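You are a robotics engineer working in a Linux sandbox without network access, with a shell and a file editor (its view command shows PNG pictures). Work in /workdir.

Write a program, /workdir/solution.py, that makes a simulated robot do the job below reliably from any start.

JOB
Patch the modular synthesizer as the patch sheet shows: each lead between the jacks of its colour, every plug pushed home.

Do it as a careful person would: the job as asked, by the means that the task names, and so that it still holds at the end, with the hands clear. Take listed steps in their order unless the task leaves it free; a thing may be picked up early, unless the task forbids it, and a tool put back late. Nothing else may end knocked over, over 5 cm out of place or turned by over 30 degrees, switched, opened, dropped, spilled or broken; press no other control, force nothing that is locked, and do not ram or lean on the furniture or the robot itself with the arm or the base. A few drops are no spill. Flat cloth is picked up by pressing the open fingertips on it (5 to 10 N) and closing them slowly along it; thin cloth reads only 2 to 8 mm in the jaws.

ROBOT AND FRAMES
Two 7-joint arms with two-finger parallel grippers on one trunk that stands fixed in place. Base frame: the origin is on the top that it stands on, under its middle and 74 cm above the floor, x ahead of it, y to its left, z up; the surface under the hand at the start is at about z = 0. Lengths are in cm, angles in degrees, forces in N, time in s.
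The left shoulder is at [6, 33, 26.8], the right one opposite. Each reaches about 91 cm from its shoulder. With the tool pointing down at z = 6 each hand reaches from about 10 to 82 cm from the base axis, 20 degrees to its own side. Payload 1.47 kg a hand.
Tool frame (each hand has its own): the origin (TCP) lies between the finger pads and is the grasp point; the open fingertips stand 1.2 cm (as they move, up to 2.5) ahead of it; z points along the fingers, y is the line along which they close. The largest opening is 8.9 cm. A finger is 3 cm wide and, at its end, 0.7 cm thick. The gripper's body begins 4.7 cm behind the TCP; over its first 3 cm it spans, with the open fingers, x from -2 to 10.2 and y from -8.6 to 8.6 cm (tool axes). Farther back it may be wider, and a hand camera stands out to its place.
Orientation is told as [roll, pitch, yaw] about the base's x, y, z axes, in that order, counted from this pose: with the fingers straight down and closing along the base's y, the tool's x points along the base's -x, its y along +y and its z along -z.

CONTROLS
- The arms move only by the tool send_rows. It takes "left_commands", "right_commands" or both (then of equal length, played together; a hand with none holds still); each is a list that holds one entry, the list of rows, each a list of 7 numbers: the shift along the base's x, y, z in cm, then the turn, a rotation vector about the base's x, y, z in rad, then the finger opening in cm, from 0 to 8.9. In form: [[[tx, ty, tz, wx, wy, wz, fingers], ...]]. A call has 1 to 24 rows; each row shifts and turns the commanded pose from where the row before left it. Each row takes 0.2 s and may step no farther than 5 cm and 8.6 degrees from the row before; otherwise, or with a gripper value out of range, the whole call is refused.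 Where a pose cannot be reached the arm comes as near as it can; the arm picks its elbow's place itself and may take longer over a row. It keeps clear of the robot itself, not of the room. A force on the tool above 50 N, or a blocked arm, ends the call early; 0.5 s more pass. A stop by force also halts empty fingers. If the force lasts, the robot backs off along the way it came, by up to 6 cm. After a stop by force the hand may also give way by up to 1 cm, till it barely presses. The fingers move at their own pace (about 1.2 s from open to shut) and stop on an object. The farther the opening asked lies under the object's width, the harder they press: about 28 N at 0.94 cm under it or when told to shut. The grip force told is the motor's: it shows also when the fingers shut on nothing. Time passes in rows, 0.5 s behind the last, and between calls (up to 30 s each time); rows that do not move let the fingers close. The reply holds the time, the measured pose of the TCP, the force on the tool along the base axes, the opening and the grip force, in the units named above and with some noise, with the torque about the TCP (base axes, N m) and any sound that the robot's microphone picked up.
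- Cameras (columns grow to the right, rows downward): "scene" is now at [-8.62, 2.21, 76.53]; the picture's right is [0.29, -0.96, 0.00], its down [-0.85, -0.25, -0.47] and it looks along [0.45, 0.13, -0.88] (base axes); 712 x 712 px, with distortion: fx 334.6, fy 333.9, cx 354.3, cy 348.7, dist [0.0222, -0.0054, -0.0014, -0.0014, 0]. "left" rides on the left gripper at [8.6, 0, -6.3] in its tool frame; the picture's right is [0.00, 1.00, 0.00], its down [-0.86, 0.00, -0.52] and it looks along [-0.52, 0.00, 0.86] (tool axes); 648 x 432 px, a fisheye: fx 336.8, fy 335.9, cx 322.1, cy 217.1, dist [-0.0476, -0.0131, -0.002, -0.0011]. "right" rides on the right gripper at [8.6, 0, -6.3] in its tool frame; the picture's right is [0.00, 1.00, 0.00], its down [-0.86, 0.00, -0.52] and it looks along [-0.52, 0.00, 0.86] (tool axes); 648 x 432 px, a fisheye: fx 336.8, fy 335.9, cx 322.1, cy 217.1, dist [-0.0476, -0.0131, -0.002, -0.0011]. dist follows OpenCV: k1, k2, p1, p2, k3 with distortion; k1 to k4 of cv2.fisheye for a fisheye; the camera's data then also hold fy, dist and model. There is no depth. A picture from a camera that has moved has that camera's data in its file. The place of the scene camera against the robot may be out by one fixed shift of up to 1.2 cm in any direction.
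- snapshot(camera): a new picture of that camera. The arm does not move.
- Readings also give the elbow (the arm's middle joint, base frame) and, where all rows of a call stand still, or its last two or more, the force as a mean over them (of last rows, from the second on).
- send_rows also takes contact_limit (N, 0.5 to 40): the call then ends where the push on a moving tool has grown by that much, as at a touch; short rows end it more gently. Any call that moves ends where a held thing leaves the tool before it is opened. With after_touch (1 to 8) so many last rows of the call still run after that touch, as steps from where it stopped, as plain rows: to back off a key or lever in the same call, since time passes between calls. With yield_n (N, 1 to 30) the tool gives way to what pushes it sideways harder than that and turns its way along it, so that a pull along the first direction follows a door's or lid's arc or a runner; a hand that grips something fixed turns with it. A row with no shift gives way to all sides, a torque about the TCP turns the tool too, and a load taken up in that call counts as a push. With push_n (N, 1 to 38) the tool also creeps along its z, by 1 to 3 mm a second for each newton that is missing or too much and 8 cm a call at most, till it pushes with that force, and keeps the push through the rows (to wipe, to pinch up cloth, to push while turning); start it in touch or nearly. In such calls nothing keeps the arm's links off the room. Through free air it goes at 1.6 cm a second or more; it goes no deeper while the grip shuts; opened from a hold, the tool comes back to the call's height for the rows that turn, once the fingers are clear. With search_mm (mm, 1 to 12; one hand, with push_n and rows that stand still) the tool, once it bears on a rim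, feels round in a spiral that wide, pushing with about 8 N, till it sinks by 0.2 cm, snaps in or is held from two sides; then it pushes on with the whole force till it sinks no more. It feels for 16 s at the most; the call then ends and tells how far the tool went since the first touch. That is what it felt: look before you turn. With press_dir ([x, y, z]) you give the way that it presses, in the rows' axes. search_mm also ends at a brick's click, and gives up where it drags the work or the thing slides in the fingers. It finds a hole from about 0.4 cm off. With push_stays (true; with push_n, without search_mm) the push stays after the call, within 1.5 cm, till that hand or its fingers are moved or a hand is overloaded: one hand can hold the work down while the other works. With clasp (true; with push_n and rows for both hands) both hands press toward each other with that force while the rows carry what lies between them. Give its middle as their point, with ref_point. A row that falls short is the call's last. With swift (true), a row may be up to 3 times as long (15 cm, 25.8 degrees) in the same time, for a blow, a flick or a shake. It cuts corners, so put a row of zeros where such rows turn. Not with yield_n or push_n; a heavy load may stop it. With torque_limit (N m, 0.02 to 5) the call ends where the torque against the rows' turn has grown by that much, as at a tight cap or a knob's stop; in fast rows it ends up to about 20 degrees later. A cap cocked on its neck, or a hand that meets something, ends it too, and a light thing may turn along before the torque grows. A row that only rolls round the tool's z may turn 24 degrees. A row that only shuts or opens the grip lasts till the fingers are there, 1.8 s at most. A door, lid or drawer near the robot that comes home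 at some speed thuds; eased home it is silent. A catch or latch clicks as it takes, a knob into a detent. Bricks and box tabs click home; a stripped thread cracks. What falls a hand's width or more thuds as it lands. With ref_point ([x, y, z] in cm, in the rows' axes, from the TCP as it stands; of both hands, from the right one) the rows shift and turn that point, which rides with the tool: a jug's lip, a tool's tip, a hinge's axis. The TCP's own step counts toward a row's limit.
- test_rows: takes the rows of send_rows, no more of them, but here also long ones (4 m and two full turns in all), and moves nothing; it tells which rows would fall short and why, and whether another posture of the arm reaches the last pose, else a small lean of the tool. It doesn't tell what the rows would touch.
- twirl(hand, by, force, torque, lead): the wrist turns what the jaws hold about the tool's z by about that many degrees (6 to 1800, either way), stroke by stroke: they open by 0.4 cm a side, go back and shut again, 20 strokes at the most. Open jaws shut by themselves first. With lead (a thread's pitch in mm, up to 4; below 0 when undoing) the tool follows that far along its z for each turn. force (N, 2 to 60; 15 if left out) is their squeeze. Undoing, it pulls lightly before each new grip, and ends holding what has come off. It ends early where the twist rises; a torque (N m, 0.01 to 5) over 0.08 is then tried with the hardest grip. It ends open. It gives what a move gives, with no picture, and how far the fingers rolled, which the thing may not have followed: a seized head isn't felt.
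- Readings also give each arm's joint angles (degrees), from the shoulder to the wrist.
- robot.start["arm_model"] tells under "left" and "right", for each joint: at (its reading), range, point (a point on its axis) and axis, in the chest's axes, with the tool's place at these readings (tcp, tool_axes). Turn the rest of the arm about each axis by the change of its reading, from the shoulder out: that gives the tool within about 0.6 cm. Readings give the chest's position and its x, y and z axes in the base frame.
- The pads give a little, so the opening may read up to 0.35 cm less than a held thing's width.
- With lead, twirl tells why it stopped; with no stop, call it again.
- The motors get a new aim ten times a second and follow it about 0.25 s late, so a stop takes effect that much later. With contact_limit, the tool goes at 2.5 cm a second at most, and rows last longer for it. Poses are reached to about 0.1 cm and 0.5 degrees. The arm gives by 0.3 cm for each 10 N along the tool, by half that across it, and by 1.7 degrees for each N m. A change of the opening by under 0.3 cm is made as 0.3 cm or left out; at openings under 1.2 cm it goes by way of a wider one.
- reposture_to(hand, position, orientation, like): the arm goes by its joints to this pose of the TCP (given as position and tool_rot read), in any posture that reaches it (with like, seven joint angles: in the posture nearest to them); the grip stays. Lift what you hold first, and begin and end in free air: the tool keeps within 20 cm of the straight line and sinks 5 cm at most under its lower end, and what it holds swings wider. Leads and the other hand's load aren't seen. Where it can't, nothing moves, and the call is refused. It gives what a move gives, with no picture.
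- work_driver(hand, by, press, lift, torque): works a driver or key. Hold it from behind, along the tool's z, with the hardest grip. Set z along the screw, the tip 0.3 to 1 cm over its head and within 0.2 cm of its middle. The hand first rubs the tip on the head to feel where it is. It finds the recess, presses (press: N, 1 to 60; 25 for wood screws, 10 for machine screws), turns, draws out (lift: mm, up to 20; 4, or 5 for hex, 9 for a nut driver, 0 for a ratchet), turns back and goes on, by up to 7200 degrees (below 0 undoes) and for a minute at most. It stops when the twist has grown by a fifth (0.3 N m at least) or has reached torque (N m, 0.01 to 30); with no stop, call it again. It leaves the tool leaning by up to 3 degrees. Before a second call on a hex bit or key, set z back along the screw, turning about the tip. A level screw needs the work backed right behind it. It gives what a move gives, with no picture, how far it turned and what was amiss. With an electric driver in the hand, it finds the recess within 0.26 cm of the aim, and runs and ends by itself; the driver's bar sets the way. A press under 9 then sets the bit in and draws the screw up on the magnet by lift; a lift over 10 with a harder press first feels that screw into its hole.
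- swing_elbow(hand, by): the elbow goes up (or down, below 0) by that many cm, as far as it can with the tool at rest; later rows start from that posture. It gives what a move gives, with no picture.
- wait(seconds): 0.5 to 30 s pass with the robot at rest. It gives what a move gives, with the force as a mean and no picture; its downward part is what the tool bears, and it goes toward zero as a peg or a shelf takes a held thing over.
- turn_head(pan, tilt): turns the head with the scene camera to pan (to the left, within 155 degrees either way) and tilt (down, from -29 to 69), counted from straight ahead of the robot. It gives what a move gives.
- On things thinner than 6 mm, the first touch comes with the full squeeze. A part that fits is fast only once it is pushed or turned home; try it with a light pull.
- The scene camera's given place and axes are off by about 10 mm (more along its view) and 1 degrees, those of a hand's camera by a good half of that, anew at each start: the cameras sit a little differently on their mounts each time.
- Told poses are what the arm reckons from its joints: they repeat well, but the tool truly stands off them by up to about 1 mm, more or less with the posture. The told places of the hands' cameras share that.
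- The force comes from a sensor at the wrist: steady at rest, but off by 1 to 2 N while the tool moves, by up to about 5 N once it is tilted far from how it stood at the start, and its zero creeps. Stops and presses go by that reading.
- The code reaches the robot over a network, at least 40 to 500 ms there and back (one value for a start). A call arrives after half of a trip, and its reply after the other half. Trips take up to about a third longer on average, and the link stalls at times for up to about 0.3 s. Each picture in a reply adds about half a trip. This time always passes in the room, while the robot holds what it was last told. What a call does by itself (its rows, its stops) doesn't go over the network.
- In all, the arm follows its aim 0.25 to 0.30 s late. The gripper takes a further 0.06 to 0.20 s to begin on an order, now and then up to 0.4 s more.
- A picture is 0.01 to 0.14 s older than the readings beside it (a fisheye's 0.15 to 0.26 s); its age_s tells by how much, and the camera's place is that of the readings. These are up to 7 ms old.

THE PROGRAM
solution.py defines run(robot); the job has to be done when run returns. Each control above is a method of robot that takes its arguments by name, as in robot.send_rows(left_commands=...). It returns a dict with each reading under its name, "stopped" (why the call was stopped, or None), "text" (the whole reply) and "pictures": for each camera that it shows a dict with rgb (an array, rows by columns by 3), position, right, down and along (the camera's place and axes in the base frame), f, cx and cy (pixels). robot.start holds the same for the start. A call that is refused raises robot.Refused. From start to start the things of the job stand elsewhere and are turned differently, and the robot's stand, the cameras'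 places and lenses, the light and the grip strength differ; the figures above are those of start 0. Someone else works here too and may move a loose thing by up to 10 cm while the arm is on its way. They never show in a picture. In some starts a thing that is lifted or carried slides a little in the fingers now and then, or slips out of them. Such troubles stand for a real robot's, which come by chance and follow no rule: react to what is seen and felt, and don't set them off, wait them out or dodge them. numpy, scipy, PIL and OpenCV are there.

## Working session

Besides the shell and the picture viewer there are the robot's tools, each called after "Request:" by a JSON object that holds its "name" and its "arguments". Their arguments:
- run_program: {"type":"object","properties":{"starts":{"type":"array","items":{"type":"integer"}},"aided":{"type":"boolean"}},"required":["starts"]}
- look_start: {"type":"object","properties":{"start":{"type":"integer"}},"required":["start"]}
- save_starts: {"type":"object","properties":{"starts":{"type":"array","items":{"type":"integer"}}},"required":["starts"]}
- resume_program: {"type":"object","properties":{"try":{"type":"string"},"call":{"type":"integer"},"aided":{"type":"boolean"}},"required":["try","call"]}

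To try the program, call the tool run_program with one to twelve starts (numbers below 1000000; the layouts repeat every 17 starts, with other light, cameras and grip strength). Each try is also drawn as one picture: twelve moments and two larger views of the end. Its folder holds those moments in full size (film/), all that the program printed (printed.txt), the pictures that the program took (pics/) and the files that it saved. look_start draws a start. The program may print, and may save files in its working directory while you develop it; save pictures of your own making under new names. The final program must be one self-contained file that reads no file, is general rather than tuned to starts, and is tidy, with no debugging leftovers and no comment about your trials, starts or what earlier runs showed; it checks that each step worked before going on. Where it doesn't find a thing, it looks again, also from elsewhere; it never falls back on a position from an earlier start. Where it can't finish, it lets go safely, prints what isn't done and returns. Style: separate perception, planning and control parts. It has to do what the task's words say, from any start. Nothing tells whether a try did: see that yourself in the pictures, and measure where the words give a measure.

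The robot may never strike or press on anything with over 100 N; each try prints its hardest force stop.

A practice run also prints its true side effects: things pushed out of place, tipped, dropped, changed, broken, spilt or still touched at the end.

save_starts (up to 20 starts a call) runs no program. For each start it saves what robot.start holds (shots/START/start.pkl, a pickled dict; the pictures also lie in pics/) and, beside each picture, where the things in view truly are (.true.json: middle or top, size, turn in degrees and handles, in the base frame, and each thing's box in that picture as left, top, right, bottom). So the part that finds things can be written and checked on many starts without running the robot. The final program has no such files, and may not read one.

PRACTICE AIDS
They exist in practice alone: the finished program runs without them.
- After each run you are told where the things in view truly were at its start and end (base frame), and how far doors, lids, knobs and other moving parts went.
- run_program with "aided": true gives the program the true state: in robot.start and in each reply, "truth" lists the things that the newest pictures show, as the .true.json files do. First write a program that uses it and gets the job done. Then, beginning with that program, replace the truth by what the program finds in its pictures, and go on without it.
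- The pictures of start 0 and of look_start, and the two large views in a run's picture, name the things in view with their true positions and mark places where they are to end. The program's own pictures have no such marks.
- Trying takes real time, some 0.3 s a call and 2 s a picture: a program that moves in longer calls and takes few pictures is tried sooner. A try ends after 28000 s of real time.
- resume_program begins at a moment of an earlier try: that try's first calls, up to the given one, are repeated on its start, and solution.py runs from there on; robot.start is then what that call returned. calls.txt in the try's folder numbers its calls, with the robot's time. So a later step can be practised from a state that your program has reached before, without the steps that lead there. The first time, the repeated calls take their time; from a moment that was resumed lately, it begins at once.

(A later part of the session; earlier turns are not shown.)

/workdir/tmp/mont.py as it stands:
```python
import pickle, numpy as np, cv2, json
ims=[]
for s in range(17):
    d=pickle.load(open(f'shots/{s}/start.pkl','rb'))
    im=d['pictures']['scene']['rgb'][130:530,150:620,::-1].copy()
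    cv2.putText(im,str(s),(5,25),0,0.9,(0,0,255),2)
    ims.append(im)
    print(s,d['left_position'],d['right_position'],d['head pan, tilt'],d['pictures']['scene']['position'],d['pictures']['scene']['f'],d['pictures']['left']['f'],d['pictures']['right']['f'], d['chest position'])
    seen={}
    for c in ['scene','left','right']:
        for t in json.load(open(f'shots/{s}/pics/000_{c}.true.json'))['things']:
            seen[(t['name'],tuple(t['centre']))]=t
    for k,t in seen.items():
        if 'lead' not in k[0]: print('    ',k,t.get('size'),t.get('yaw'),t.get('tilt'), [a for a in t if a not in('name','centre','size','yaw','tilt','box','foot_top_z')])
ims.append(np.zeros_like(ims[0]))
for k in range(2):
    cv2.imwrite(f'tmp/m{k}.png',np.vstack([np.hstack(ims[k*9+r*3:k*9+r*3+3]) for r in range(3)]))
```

View /workdir/tmp/a.png

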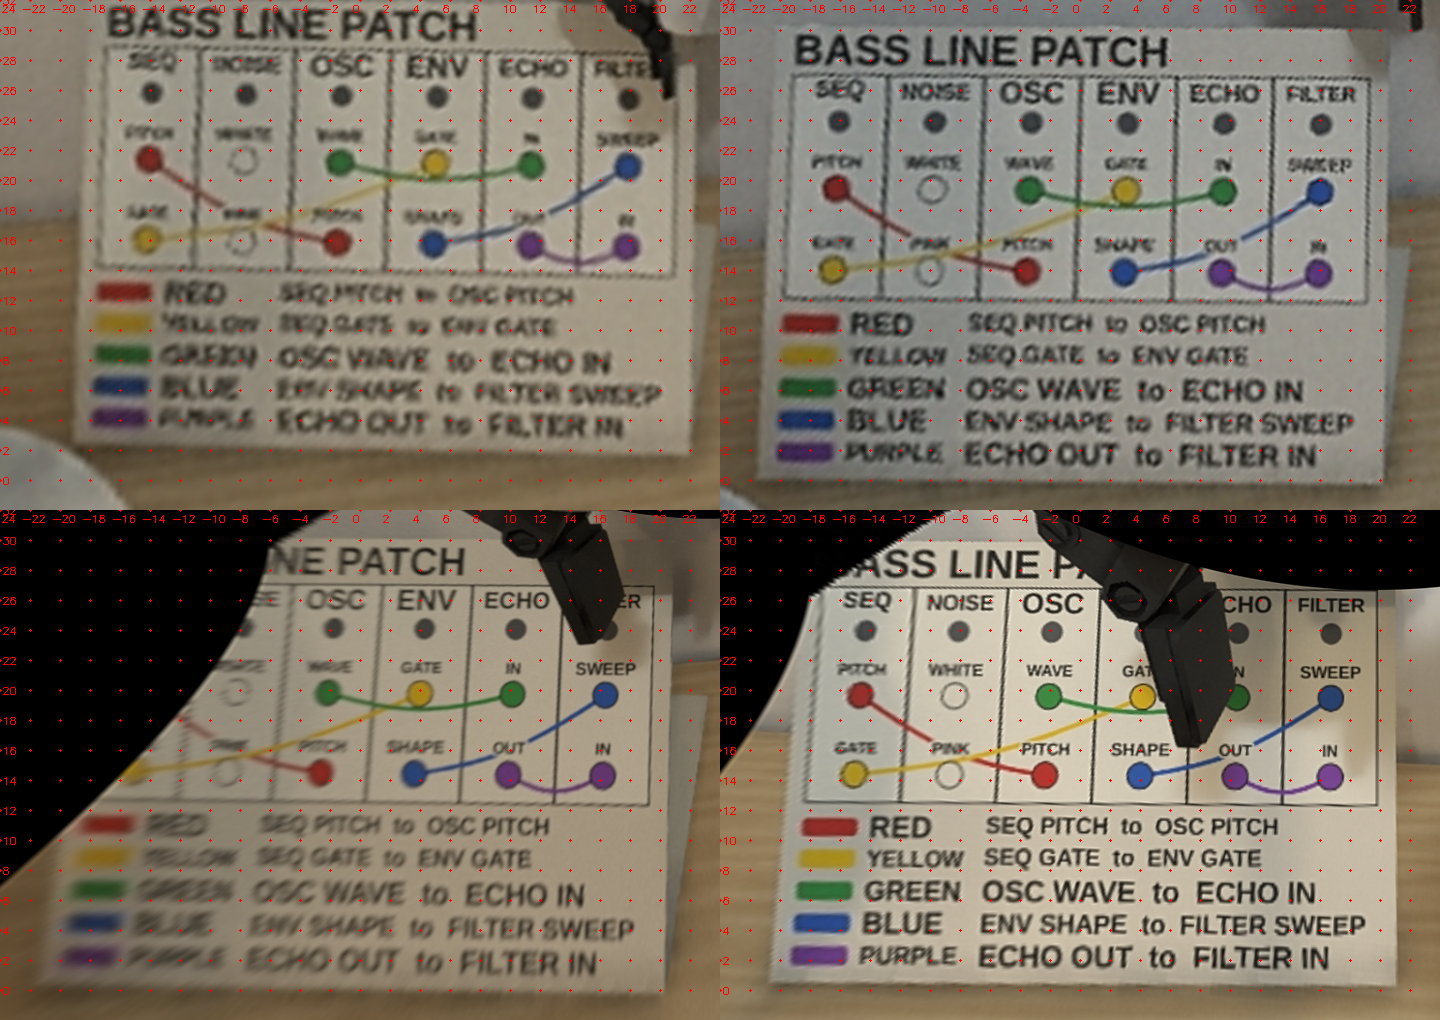

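View /workdir/tmp/b.png

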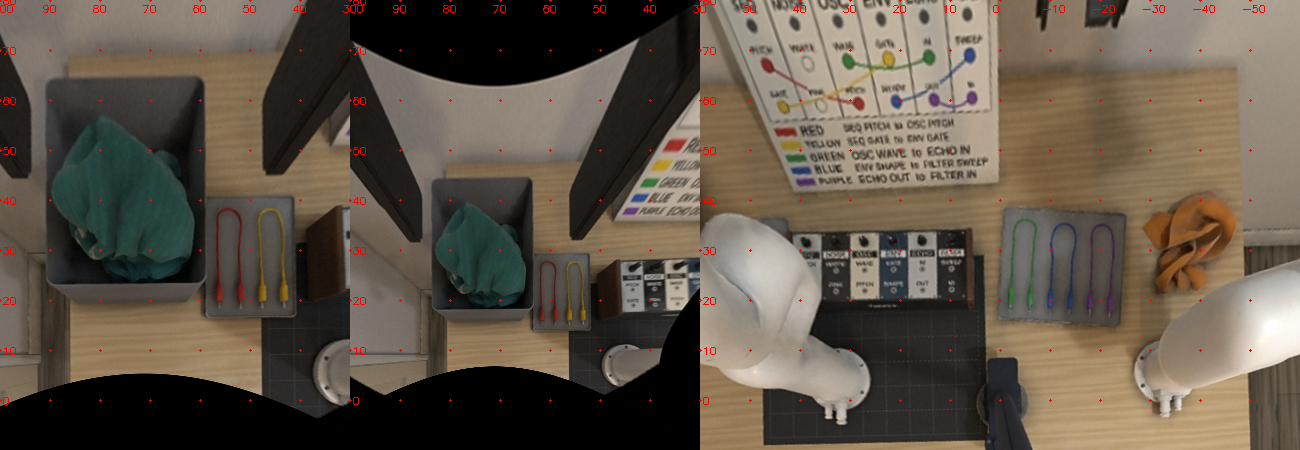

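```bash
cd /workdir; ls; ls dev tmp runs; cat dev/xlib.py; cat dev/kin.py; cat dev/cam.py
```

```text
dev
pics
runs
shots
solution.py
start0
tmp
dev:
cam.py
e1.py
e2.py
e3.py
e4.py
e5.py
kin.py
mont.py
xlib.py

runs:
002_start1
003_start3
004_start14
005_start3
006_start3
007_start3

tmp:
a.png
b.png
m0.png
m1.png
mont.py
t1.py
t2.py
t3.py
t4.py
t5.py
t6.py
t7.py
t8.py
import numpy as np, cv2, pickle, time
from scipy.spatial.transform import Rotation as Rot
R0=np.diag([-1.,1.,-1.])
def rpy2R(r): return Rot.from_euler('xyz',r,degrees=True).as_matrix()@R0
def R2rpy(R): return Rot.from_matrix(R@R0).as_euler('xyz',degrees=True)
def toolR(yaw,pitch): return rpy2R([0,pitch,yaw])
class X:
    def __init__(s,robot):
        s.r=robot; s.last=robot.start; s.grip={h:robot.start[h+'_gripper_width'] for h in('left','right')}; s.n=0; s.log=[]
        s.state=dict(robot.start)
    def upd(s,rep,show=False):
        s.last=rep; s.state.update(rep)
        if show: print(rep['text'])
        if rep.get('stopped'): print('STOPPED',rep['stopped'])
        return rep
    def pose(s,h): return np.array(s.state[h+'_position'],float),rpy2R(s.state[h+'_tool_rot'])
    def rows(s,h,p,R,grip=None,step=3.,ang=7.):
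        p0,Ra=s.pose(h); p=np.array(p,float)
        if R is None: R=Ra
        w=Rot.from_matrix(R@Ra.T).as_rotvec()
        n=int(max(1,np.ceil(np.linalg.norm(p-p0)/step),np.ceil(np.degrees(np.linalg.norm(w))/ang)))
        if grip is not None: s.grip[h]=grip
        return [[*map(float,(p-p0)/n),*map(float,w/n),float(min(8.9,s.grip[h]))]]*n
    def move(s,h,p,R=None,grip=None,step=3.,ang=7.,show=False,**kw):
        rows=s.rows(h,p,R,grip,step,ang)
        for i in range(0,len(rows),24):
            rep=s.upd(s.r.send_rows(**{h+'_commands':[rows[i:i+24]]},**kw),show)
            if rep['stopped']: break
        print('move',h,np.round(p,2),'->',rep[h+'_position'],rep[h+'_tool_rot'],'q',rep[h+'_joint angles'],'F',rep[h+'_ft_force'],'w',rep[h+'_gripper_width'],'t',rep['t'])
        return rep
    def fingers(s,h,w,n=1):
        s.grip[h]=w
        rep=s.upd(s.r.send_rows(**{h+'_commands':[[[0,0,0,0,0,0,w]]*n]}))
        print('fingers',h,w,rep[h+'_gripper_width'],rep[h+'_gripper_force'],rep[h+'_ft_force'])
        return rep
    def snap(s,cam,name=None):
        rep=s.upd(s.r.snapshot(camera=cam)); pic=rep['pictures'][cam]
        name=name or f'{s.n:02d}_{cam}'; s.n+=1
        pickle.dump({k:v for k,v in rep.items()},open(name+'.pkl','wb'))
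        return pic
    def still(s,cam,name=None):
        s.upd(s.r.wait(seconds=0.5)); pic=s.snap(cam,name)
        d=pickle.load(open((name or f'{s.n-1:02d}_{cam}')+'.pkl','rb')); d['state']={k:v for k,v in s.state.items() if k!='pictures'}
        pickle.dump(d,open((name or f'{s.n-1:02d}_{cam}')+'.pkl','wb')); return pic
    def plugs(s,col): return [(t['centre'],t['yaw'],t['tilt']) for t in s.last.get('truth',[]) if t['name']==col+' plug']
    def brief(s,h,tag=''):
        r=s.last; extra=[l for l in r['text'].split('\n') if not l.startswith(('left_','right_','chest','head','t:','left j','right j'))]
        print(tag,r['t'],r[h+'_position'],r[h+'_tool_rot'],'F',r[h+'_ft_force'],'M',r[h+'_moment'],'w',r[h+'_gripper_width'],extra)
    def rel(s,h,d,n=1,still=0,**kw):
        rows=[[*map(float,np.array(d)/n),0,0,0,s.grip[h]]]*n+[[0,0,0,0,0,0,s.grip[h]]]*still
        s.last=s.r.send_rows(**{h+'_commands':[rows]},**kw); s.state.update(s.last); s.brief(h,'rel %s'%np.round(d,2)); return s.last
    def path(s,step=4.,ang=8.,**ways):
        """ways: hand -> list of (p,R); equal lengths"""
        hs=list(ways); cur={h:s.pose(h) for h in hs}; rows={h:[] for h in hs}
        for k in range(len(ways[hs[0]])):
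            d={}
            for h in hs:
                p,R=ways[h][k]; d[h]=(np.array(p,float)-cur[h][0],Rot.from_matrix(R@cur[h][1].T).as_rotvec()); cur[h]=(np.array(p,float),R)
            n=int(max(1,*[np.ceil(np.linalg.norm(v[0])/step) for v in d.values()],*[np.ceil(np.degrees(np.linalg.norm(v[1]))/ang) for v in d.values()]))
            for h in hs: rows[h]+=[[*map(float,d[h][0]/n),*map(float,d[h][1]/n),float(min(8.9,s.grip[h]))]]*n
        for i in range(0,len(rows[hs[0]]),24):
            rep=s.upd(s.r.send_rows(**{h+'_commands':[rows[h][i:i+24]] for h in hs}))
            if rep['stopped']: break
        for h in hs: s.brief(h,'path '+h); print('   q',rep[h+'_joint angles'])
    def ends(s,col):
        T=s.last.get('truth',[]); L=[t for t in T if t['name']==col+' patch lead']
        out=[]
        for t in T:
            if t['name']==col+' plug':
                c=np.array(t['centre']); d=None
                if L:
                    e=np.array(L[0]['corners']); e=e[np.linalg.norm(e-c,axis=1).argmin()]; d=np.round((c-e)/np.linalg.norm(c-e),2)
                out.append((c,d,t['yaw'],t['tilt']))
        return out
import numpy as np
from scipy.spatial.transform import Rotation as Rot
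def rodr(a,t):
    K=np.array([[0,-a[2],a[1]],[a[2],0,-a[0]],[-a[1],a[0],0]]); return np.eye(3)+np.sin(t)*K+(1-np.cos(t))*K@K
class Arm:
    def __init__(s,start,h):
        m=start['arm_model'][h]; c=np.array(start['chest position']); A=np.array(start['chest axes']).T
        s.at=np.array(m['at']); s.rng=np.array(m['range']); s.pt=np.array(m['point'])@A.T+c; s.ax=np.array(m['axis'])@A.T; s.ax/=np.linalg.norm(s.ax,axis=1,keepdims=True)
        s.tcp=A@m['tcp']+c; u,_,vt=np.linalg.svd(A@np.array(m['tool_axes']).T); s.R=u@vt
    def fk(s,q):
        R=np.eye(3);t=np.zeros(3);P=np.zeros((7,3));A=np.zeros((7,3))
        for i in range(7):
            P[i]=R@s.pt[i]+t;A[i]=R@s.ax[i]
            r=rodr(s.ax[i],np.radians(q[i]-s.at[i])); t=t+R@(s.pt[i]-r@s.pt[i]); R=R@r
        return R@s.tcp+t,R@s.R,P,A
    def ik(s,p,R,q,it=100,m=3):
        q=np.array(q,float)
        for _ in range(it):
            x,Rx,P,A=s.fk(q); e=np.r_[p-x,20*Rot.from_matrix(R@Rx.T).as_rotvec()]
            if np.linalg.norm(e)<0.02: return q,True
            J=np.r_[np.cross(A,x-P).T,20*A.T]
            d=J.T@np.linalg.solve(J@J.T+1.*np.eye(6),e); d*=min(1,0.3/np.abs(d).max())
            q=np.clip(q+np.degrees(d),s.rng[:,0]+m,s.rng[:,1]-m)
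        return q,False
import numpy as np, cv2, json, pickle
class Cam:
    def __init__(s,d):
        s.p=np.array(d['position'],float); R=np.array([d['right'],d['down'],d['along']],float)
        u,_,vt=np.linalg.svd(R); s.R=u@vt
        s.K=np.array([[d['f'],0,d['cx']],[0,d.get('fy',d['f']),d['cy']],[0,0,1.]]); s.D=np.array(d['dist'],float); s.fish=d['model']=='fisheye'
        s.rgb=d.get('rgb')
    def proj(s,P):
        P=np.asarray(P,float); sh=P.shape[:-1]; Q=(P.reshape(-1,3)-s.p)@s.R.T
        if s.fish:
            r=np.hypot(Q[:,0],Q[:,1])+1e-12; th=np.arctan2(r,Q[:,2]); t2=th*th
            d=th*(1+t2*(s.D[0]+t2*(s.D[1]+t2*(s.D[2]+t2*s.D[3]))))
            uv=Q[:,:2]*(d/r)[:,None]*[s.K[0,0],s.K[1,1]]+s.K[:2,2]
        else: uv=cv2.projectPoints(Q,np.zeros(3),np.zeros(3),s.K,s.D)[0][:,0]
        return uv.reshape(*sh,2)
    def ray(s,uv):
        uv=np.asarray(uv,float).reshape(-1,1,2)
        n=(cv2.fisheye.undistortPoints(uv,s.K,s.D) if s.fish else cv2.undistortPoints(uv,s.K,s.D))[:,0]
        d=np.c_[n,np.ones(len(n))]@s.R
        return d/np.linalg.norm(d,axis=1,keepdims=True)
    def onz(s,uv,z):
        d=s.ray(uv); return s.p+d*((z-s.p[2])/d[:,2])[:,None]
    def plane(s,o,ex,ey,nx,ny):
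        g=np.array(o,float)+np.arange(nx)[None,:,None]*np.array(ex,float)+np.arange(ny)[:,None,None]*np.array(ey,float)
        uv=s.proj(g).astype(np.float32)
        return cv2.remap(s.rgb,uv[...,0],uv[...,1],cv2.INTER_CUBIC)
def load(path):
    d=json.load(open(path+'.json')); d['rgb']=cv2.imread(path+'.png')[...,::-1].copy(); return Cam(d)
def tri(obs):
    A=np.zeros((3,3));b=np.zeros(3)
    for c,uv in obs:
        d=c.ray(uv)[0];M=np.eye(3)-np.outer(d,d);A+=M;b+=M@c.p
    P=np.linalg.solve(A,b); return P,[np.round(c.proj(P)-uv,1) for c,uv in obs]
```

```bash
cd /workdir; cat dev/e3.py dev/e4.py dev/e5.py; cat tmp/t5.py; cat tmp/t6.py; cat dev/mont.py
```

```text
def run(robot):
    x=X(robot); h='right'
    x.move('left',[32,55,30],toolR(0,0))
    for p,yaw,pit in [([30,24,26],0,20),([31,22,14],0,30),([33,14,14],-45,0),([30,18,14],-90,0),([30,18,14],-135,-20),([28,18,14],-180,-30),([28,14,12],-180,0),([28,22,14],-225,0)]:
        x.move(h,p,toolR(yaw,pit),grip=8.9); x.still(h)
    x.move(h,[28,10,25],toolR(-110,0))
    x.move(h,[28,-8.5,15],toolR(0,0))
    R=toolR(0,60)
    A=np.array([-1.5,0,2.4])
    corner=np.array([25.6+0.6,-8.5,0.5])
    x.move(h,corner-R@A+[0,0,8],R,grip=2.5); x.still(h)
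    x.move(h,corner-R@A+[0,0,1],R); x.still(h)
    x.move(h,corner-R@A+[0,0,-0.6],R,step=.2,contact_limit=3,show=True); 
    p,_=x.pose(h); print('corner z',(p+R@A)[2])
    x.still(h); print(x.plugs('blue'))
    x.move(h,p+[0,0,0.15],R)
    x.fingers(h,0); x.still(h); print(x.plugs('blue'))
    x.move(h,p+[0,0,6],R); x.still(h); print(x.plugs('blue'))
    x.move(h,[27,-3,16],toolR(0,-30)); x.still(h); print(x.plugs('blue')); x.snap('scene')
    x.move(h,[28,3,16],toolR(-90,-30)); x.still(h); print(x.plugs('blue')); x.snap('scene')
    x.move(h,[31,12.9,14],toolR(-179,-30)); x.still(h); print(x.plugs('blue')); x.snap('scene')
def run(robot):
    x=X(robot); h='right'; x.grip[h]=0
    print(robot.start.keys())
    x.upd(robot.wait(seconds=0.5))
    x.rel(h,[0.35,0.15,-3.6],3); x.still(h); print(x.plugs('blue'))
    for i in range(12):
        r=x.rel(h,[0,0,-0.2],1,still=2)
        if r['right_ft_force'][2]>28: break
    x.still(h); print(x.plugs('blue'))
    x.fingers(h,2.2); x.still(h); print(x.plugs('blue'))
    p,R=x.pose(h)
    x.move(h,p-R[:,2]*6,R); x.still(h); print(x.plugs('blue'))
    x.move(h,p-R[:,2]*6+[0,-5,10],toolR(-179,0)); x.still(h); print(x.plugs('blue'))
    x.move(h,[30,-20,30],toolR(-179,0)); x.snap('scene'); print(x.plugs('blue'),[t for t in x.last['truth'] if t['name']=='blue patch lead'])
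def run(robot):
    x=X(robot); col='purple'
    R=toolR(0,60); A=np.array([-1.5,0,2.4]); p=np.array([25.6+0.6,-12.5,0.5])-R@A
    x.grip['right']=2.5; x.grip['left']=3.2
    x.path(left=[([35,30,30],toolR(90,0)),([35,30,30],toolR(179,0)),([30,22,24],toolR(-110,-32))],right=[([33,-8,25],toolR(0,20)),(p+[0,0,8],R),(p+[0,0,0.17],R)])
    x.fingers('right',0)
    x.path(right=[(p+[0,0,10],R),([30,-10,28],toolR(-30,10)),([32,-6,33],toolR(-110,0)),([34,-2,33],toolR(-200,0))])
    for i in range(4):
        x.snap('left'); print(x.ends(col)); x.upd(robot.wait(seconds=0.5)); print(x.last['t'])
    x.snap('scene'); x.snap('right')
    c,d,_,_=min(x.ends(col),key=lambda e:e[0][2])
    RB=toolR(-110,-32); G=np.array([-0.9,0,2.0]); g=c+[0,0,0.85]
    back=np.array([np.cos(np.radians(70)),np.sin(np.radians(70)),0])
    x.path(left=[(g-RB@G+back*6+[0,0,3],RB)]); x.still('left'); print(x.ends(col))
    x.path(left=[(g-RB@G+back*4,RB),(g-RB@G,RB)],step=2); x.still('left'); print(x.ends(col))
    x.fingers('left',0); x.still('left'); print(x.ends(col))
    x.snap('scene')
import sys,glob; sys.path.insert(0,'dev')
from cam import *; from xlib import *
from scipy.optimize import least_squares
np.set_printoptions(precision=3,suppress=True,linewidth=150)
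D=[pickle.load(open(f,'rb')) for f in sorted(glob.glob('runs/005_start3/0[0-7]_right.pkl'))]
Rz=lambda a:Rot.from_euler('z',a,degrees=True).as_matrix()
def jacks(c,yaw,px,py,ox):
    return np.array([c+Rz(yaw)@[ox+r*px,(2.5-k)*py,0] for k in range(6) for r in range(2)])
J0=jacks(np.array([30.8,26.9,6.6]),-3,4.0,5.6,-4.6)
obs=[];ims=[]
S=30
for i,d in enumerate(D):
    c=Cam(d['pictures']['right']); p=np.array(d['state']['right_position']);R=rpy2R(d['state']['right_tool_rot'])
    print((c.p-p)@R, (c.R@R).ravel())
    row=[]
    for j,J in enumerate(J0):
        im=c.plane(J-[1.5,1.5,0],[1/S,0,0],[0,1/S,0],91,91); g=im.astype(np.float32).mean(2); g=np.log(g+10)
        yy,xx=np.mgrid[-20:21,-20:21]/S; r=np.hypot(xx,yy)
        resp=None
        for a in range(8):
            sec=(np.cos(np.arctan2(yy,xx)-a*np.pi/4)>0.8)&(r>0.3)&(r<0.45); ce=r<0.14
            k=(sec/sec.sum()-ce/ce.sum()).astype(np.float32); v=cv2.filter2D(g,-1,k); resp=v if resp is None else np.minimum(resp,v)
        y,x=np.unravel_index(resp[12:-12,12:-12].argmax(),(67,67));y+=12;x+=12
        w=g[y-8:y+9,x-8:x+9]; w=np.clip((w.min()+np.median(w))/2-w,0,None)*(r[12:29,12:29]<0.27)
        ok=resp[y,x]>0.5
        if ok:
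            X=J-[1.5,1.5,0]+np.array([x+(w*np.arange(-8,9)).sum()/w.sum(),y+(w.sum(1)*np.arange(-8,9)).sum()/w.sum(),0])/S
            obs.append((i,j,c.proj(X))); cv2.circle(im,(x,y),1,(255,0,0),-1)
        row.append(im)
    ims.append(np.hstack(row))
cv2.imwrite('tmp/a.png',np.vstack(ims)[...,::-1])
def cams(v):
    out=[]
    for d in D:
        c=Cam(d['pictures']['right']); c.p=c.p+c.R.T@v[:3]; c.R=Rot.from_rotvec(v[3:6]).as_matrix()@c.R; c.K[0,0]*=1+v[13]; c.K[1,1]*=1+v[13]; out.append(c)
    return out
def res(v):
    cs=cams(v); J=jacks(v[6:9],v[9],v[10],v[11],v[12])
    return np.r_[np.concatenate([cs[i].proj(J[j])-uv for i,j,uv in obs]),(v[12]+4.6)*100,v[13]*F]
for F in (1e5,1):
    r=least_squares(res,np.r_[np.zeros(6),30.8,26.9,6.6,-3,4,5.6,-4.6,0],loss='soft_l1',f_scale=0.5)
    print(r.x,np.degrees(r.x[3:6]),len(obs),np.median(np.abs(r.fun)))
    e=r.fun[:-2].reshape(-1,2)
    for i in range(8): m=[k for k,o in enumerate(obs) if o[0]==i]; print(i,len(m),np.median(e[m],0),e[m].std(0))
    print(jacks(r.x[6:9],*r.x[9:13])[[10,11,6]])
import sys; sys.path.insert(0,'dev')
from kin import *; from xlib import *
np.set_printoptions(precision=1,suppress=True,linewidth=150)
st=pickle.load(open('shots/3/start.pkl','rb'))
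L=Arm(st,'left');Rr=Arm(st,'right')
def track(a,q,poses):
    for p,R in poses:
        p0,R0_,_,_=a.fk(q); w=Rot.from_matrix(R@R0_.T).as_rotvec()
        for t in np.linspace(0,1,21)[1:]:
            q,ok=a.ik(p0+t*(np.array(p)-p0),Rot.from_rotvec(w*t).as_matrix()@R0_,q,m=0)
        print(p,R2rpy(R),q,ok,a.fk(q)[2][3])
    return q
print('emulate run 5')
track(Rr,Rr.at,[(p,toolR(y,t)) for p,y,t in [([30,24,26],0,20),([31,22,14],0,30),([33,14,14],-45,0),([30,18,14],-90,0),([30,18,14],-135,-20),([28,18,14],-180,-30),([28,14,12],-180,0),([28,22,14],-225,0),([28,10,25],-110,0),([28,-8.5,15],0,0),([27.5,-8.5,11],0,60),([27.5,-8.5,3],0,60)]])
print('left')
track(L,L.at,[(p,toolR(y,t)) for p,y,t in [([35,30,30],90,0),([35,30,30],179,0),([30,20,25],-135,-30),([26,12,18],-90,-32),([26,4,15],-90,-32),([28,19,9],180,-30),([28,41,9],180,-30),([35,45,30],90,0),([30,58,10],0,60),([30,58,3],0,60)]])
track(L,np.array([-70.5, -14.6, -2.0, 125.8, -0.5, 68.8, 107.8]),[(p,toolR(y,t)) for p,y,t in [([30,58,20],0,30),([30,58,3],0,60),([30,58,25],0,0),([35,45,30],-90,0),([35,30,35],-179,0),([28,41,9],180,-30),([18,36,9],180,-30)]])
import sys,cv2,numpy as np
# mont.py out cols scale files...
out,cols,sc=sys.argv[1],int(sys.argv[2]),float(sys.argv[3])
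ims=[]
for f in sys.argv[4:]:
    crop=None
    if '@' in f: f,c=f.split('@'); crop=list(map(int,c.split(',')))
    im=cv2.imread(f)
    if crop: im=im[crop[1]:crop[3],crop[0]:crop[2]]
    im=cv2.resize(im,None,fx=sc,fy=sc,interpolation=cv2.INTER_CUBIC if sc>1 else cv2.INTER_AREA)
    cv2.putText(im,f.split('/')[-1][:-4],(5,18),0,0.6,(0,255,255),2); ims.append(im)
H=max(i.shape[0] for i in ims);W=max(i.shape[1] for i in ims)
ims=[np.pad(i,((0,H-i.shape[0]),(0,W-i.shape[1]),(0,0))) for i in ims]
while len(ims)%cols: ims.append(np.zeros_like(ims[0]))
cv2.imwrite(out,np.vstack([np.hstack(ims[i:i+cols]) for i in range(0,len(ims),cols)]))
```

View /workdir/start0/pics/000_scene.png

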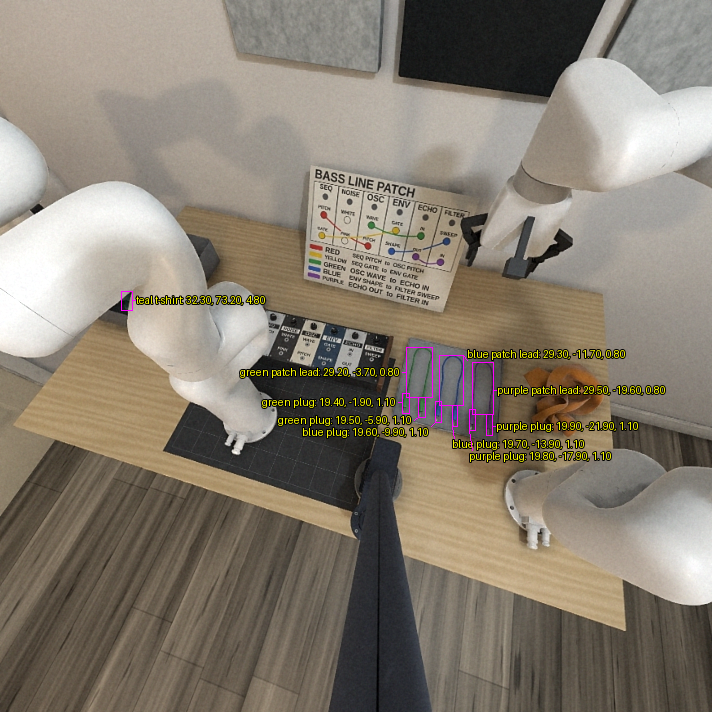

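```bash
cd /workdir; ls runs/005_start3/pics runs/006_start3/pics runs/007_start3/pics | grep -v json | tr '\n' ' '; python3 dev/mont.py tmp/a.png 3 0.8 $(ls runs/005_start3/pics/*_right.png | tail -9)
```

```text
runs/005_start3/pics: 000_left.png 000_right.png 000_scene.png 005_right.png 008_right.png 012_right.png 015_right.png 019_right.png 023_right.png 026_right.png 030_right.png 037_right.png 040_right.png 044_right.png 049_right.png 052_right.png 056_right.png 057_scene.png 060_right.png 061_scene.png 064_right.png 065_scene.png  runs/006_start3/pics: 068_scene.png 072_right.png 090_right.png 093_right.png 097_right.png 100_right.png 103_scene.png  runs/007_start3/pics: 000_left.png 000_right.png 000_scene.png 008_left.png 010_left.png 013_left.png 015_left.png 017_scene.png 018_right.png 021_left.png 025_left.png 028_left.png 029_scene.png 
```

View /workdir/tmp/a.png

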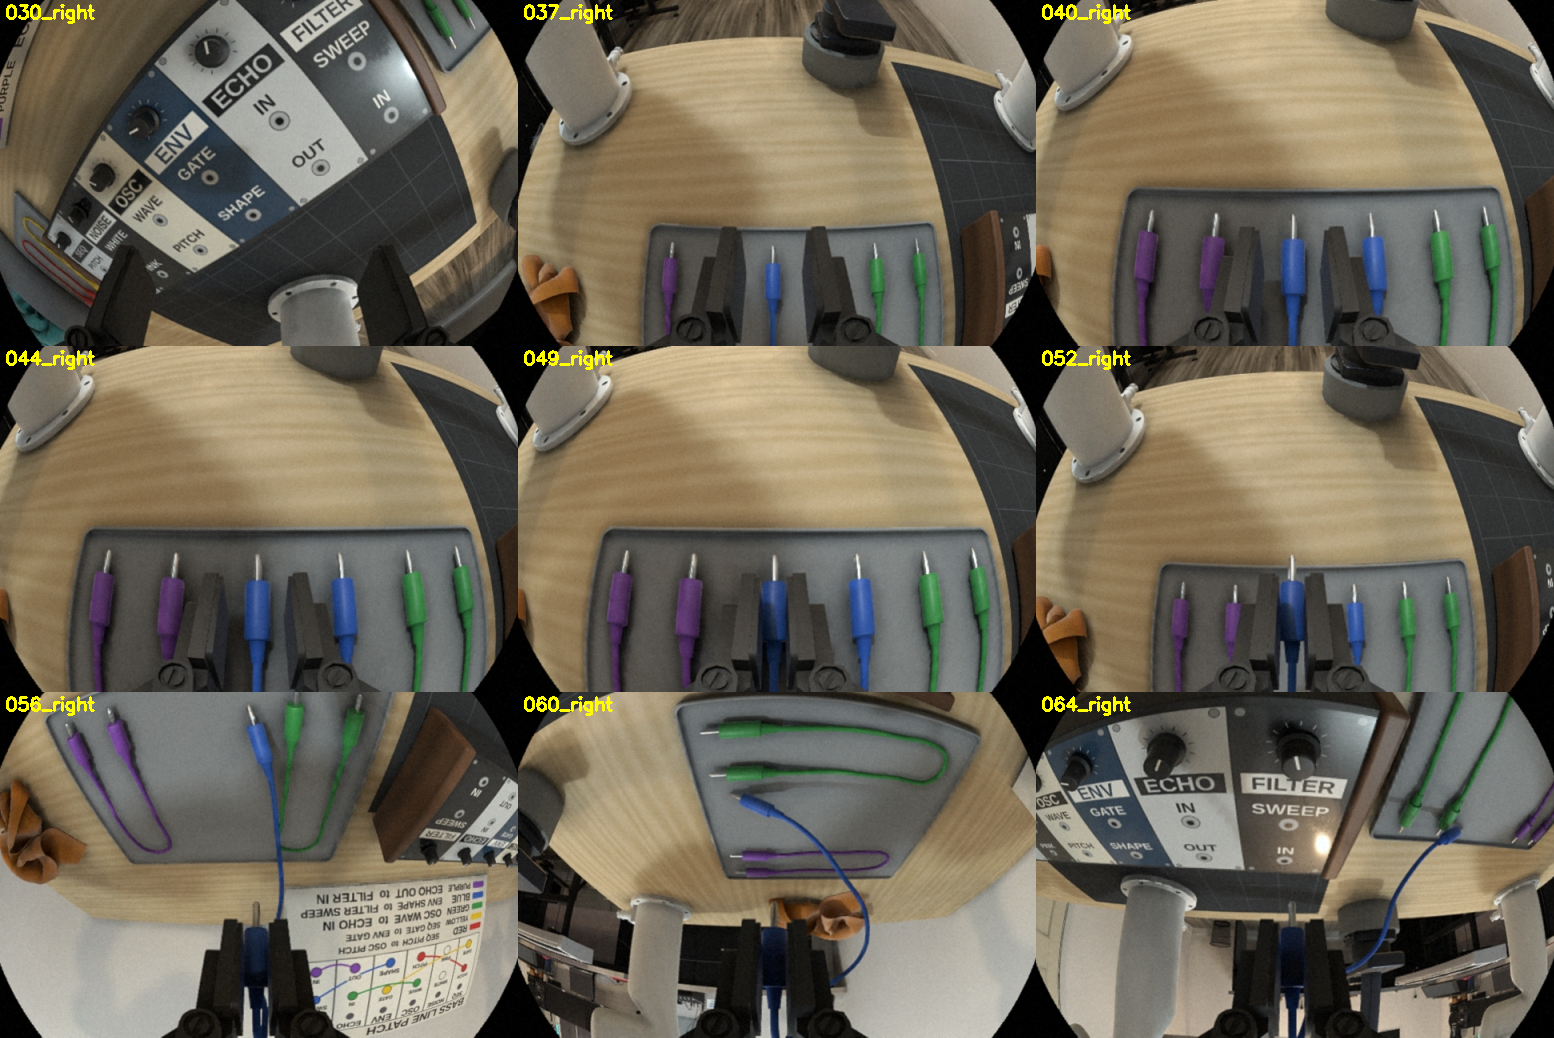

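```bash
cd /workdir; python3 dev/mont.py tmp/a.png 3 0.8 runs/006_start3/pics/*_right.png runs/006_start3/pics/103_scene.png runs/007_start3/pics/015_left.png runs/007_start3/pics/021_left.png runs/007_start3/pics/025_left.png runs/007_start3/pics/028_left.png runs/007_start3/pics/018_right.png runs/007_start3/pics/029_scene.png; cat runs/006_start3/printed.txt | tail -30 | cut -c1-260
```

```text
dict_keys(['stopped', 'text', 't', 'left_position', 'left_tool_rot', 'left_ft_force', 'left_moment', 'left_gripper_width', 'left_gripper_force', 'left_joint angles', 'left_elbow', 'right_position', 'right_tool_rot', 'right_ft_force', 'right_moment', 'right_gri
rel [ 0.35  0.15 -3.6 ] 76.6 [31.25, 13.14, 10.31] [-0.3, -29.9, -178.8] F [-0.2, 0.0, -0.6] M [0.02, -0.01, 0.06] w 1.13 []
[([22.7, -1.4, 1.1], 11.0, 90), ([29.2, 13.1, 8.5], 91.0, 1)]
rel [ 0.   0.  -0.2] 79.5 [31.21, 13.1, 10.12] [-0.3, -29.8, -178.9] F [0.1, 0.0, -0.5] M [0.02, 0.02, 0.05] w 1.13 []
rel [ 0.   0.  -0.2] 80.8 [31.22, 13.09, 9.91] [-0.3, -29.8, -178.9] F [0.2, 0.5, -0.5] M [-0.04, 0.03, 0.09] w 1.13 []
rel [ 0.   0.  -0.2] 82.2 [31.22, 13.11, 9.71] [-0.3, -29.8, -178.9] F [0.1, 0.2, -0.7] M [-0.01, 0.04, 0.07] w 1.13 []
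rel [ 0.   0.  -0.2] 83.5 [31.24, 13.1, 9.47] [-0.3, -29.8, -178.9] F [0.0, 0.3, -0.4] M [-0.02, 0.01, 0.08] w 1.13 []
rel [ 0.   0.  -0.2] 84.9 [31.2, 13.13, 9.32] [-0.4, -29.9, -178.8] F [-0.7, 0.9, 1.1] M [0.03, 0.06, 0.05] w 1.13 []
rel [ 0.   0.  -0.2] 86.2 [31.2, 13.14, 9.25] [-0.3, -30.0, -178.8] F [-0.7, 0.3, 2.9] M [0.01, 0.12, 0.06] w 1.13 []
rel [ 0.   0.  -0.2] 87.6 [31.25, 13.15, 9.15] [-0.3, -30.1, -178.8] F [-1.0, -0.6, 5.3] M [-0.02, 0.16, 0.08] w 1.13 []
rel [ 0.   0.  -0.2] 89.0 [31.23, 13.17, 8.87] [-0.3, -30.0, -178.8] F [-0.9, -0.2, 3.2] M [0.0, 0.13, 0.06] w 1.13 []
rel [ 0.   0.  -0.2] 90.3 [31.24, 13.13, 8.78] [-0.5, -30.1, -178.7] F [-1.8, 0.2, 6.0] M [-0.01, 0.2, 0.07] w 1.13 []
rel [ 0.   0.  -0.2] 91.7 [31.24, 13.18, 8.72] [-0.3, -30.3, -178.7] F [-1.9, -2.1, 8.9] M [-0.08, 0.28, 0.1] w 1.13 []
rel [ 0.   0.  -0.2] 93.0 [31.27, 13.18, 8.67] [-0.5, -30.3, -178.6] F [-2.4, -1.6, 10.8] M [-0.06, 0.34, 0.09] w 1.13 []
rel [ 0.   0.  -0.2] 94.4 [31.31, 13.2, 8.61] [-0.2, -30.5, -178.6] F [-1.3, -0.9, 12.5] M [-0.09, 0.38, 0.11] w 1.13 []
[([22.7, -1.5, 1.1], 9.0, 90), ([29.2, 13.1, 6.8], 92.0, 1)]
fingers right 2.2 2.18 0.1 [0.3, 0.2, -0.2]
[([22.7, -1.5, 1.1], 9.0, 90), ([29.1, 13.1, 6.8], 92.0, 1)]
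move right [34.37 13.23 13.77] -> [34.35, 13.15, 13.0] [0.0, -29.9, -178.8] q [52.4, 35.2, -4.4, 84.8, 24.2, 82.4, 39.2] F [-0.3, 0.0, -0.5] w 2.18 t 100.4
[([22.7, -1.5, 1.1], 9.0, 90), ([29.1, 13.1, 6.8], 92.0, 1)]
move right [34.37  8.23 23.77] -> [34.33, 8.15, 23.76] [-0.2, 0.0, -178.9] q [62.6, 5.2, -7.5, 109.2, 0.9, 65.4, 53.7] F [0.0, 0.0, -0.5] w 2.18 t 103.7
[([22.7, -1.5, 1.1], 9.0, 90), ([29.1, 13.1, 6.8], 92.0, 1)]
move right [ 30 -20  30] -> [29.92, -20.05, 30.0] [0.0, -0.1, -178.9] q [52.6, -43.6, -17.0, 139.7, -11.6, 82.9, 40.5] F [0.3, 0.0, -0.3] w 2.18 t 108.2
[([22.7, -1.5, 1.1], 9.0, 90), ([29.1, 13.1, 6.8], 92.0, 1)] [{'name': 'blue patch lead', 'centre': [23.5, 11.1, 4.1], 'corners': [[22.3, 0.9, 1.1], [29.2, 13.1, 9.6], [22.0, 15.7, 3.1], [22.3, 0.9, 1.1]], 'top_z': 11.2}]
```

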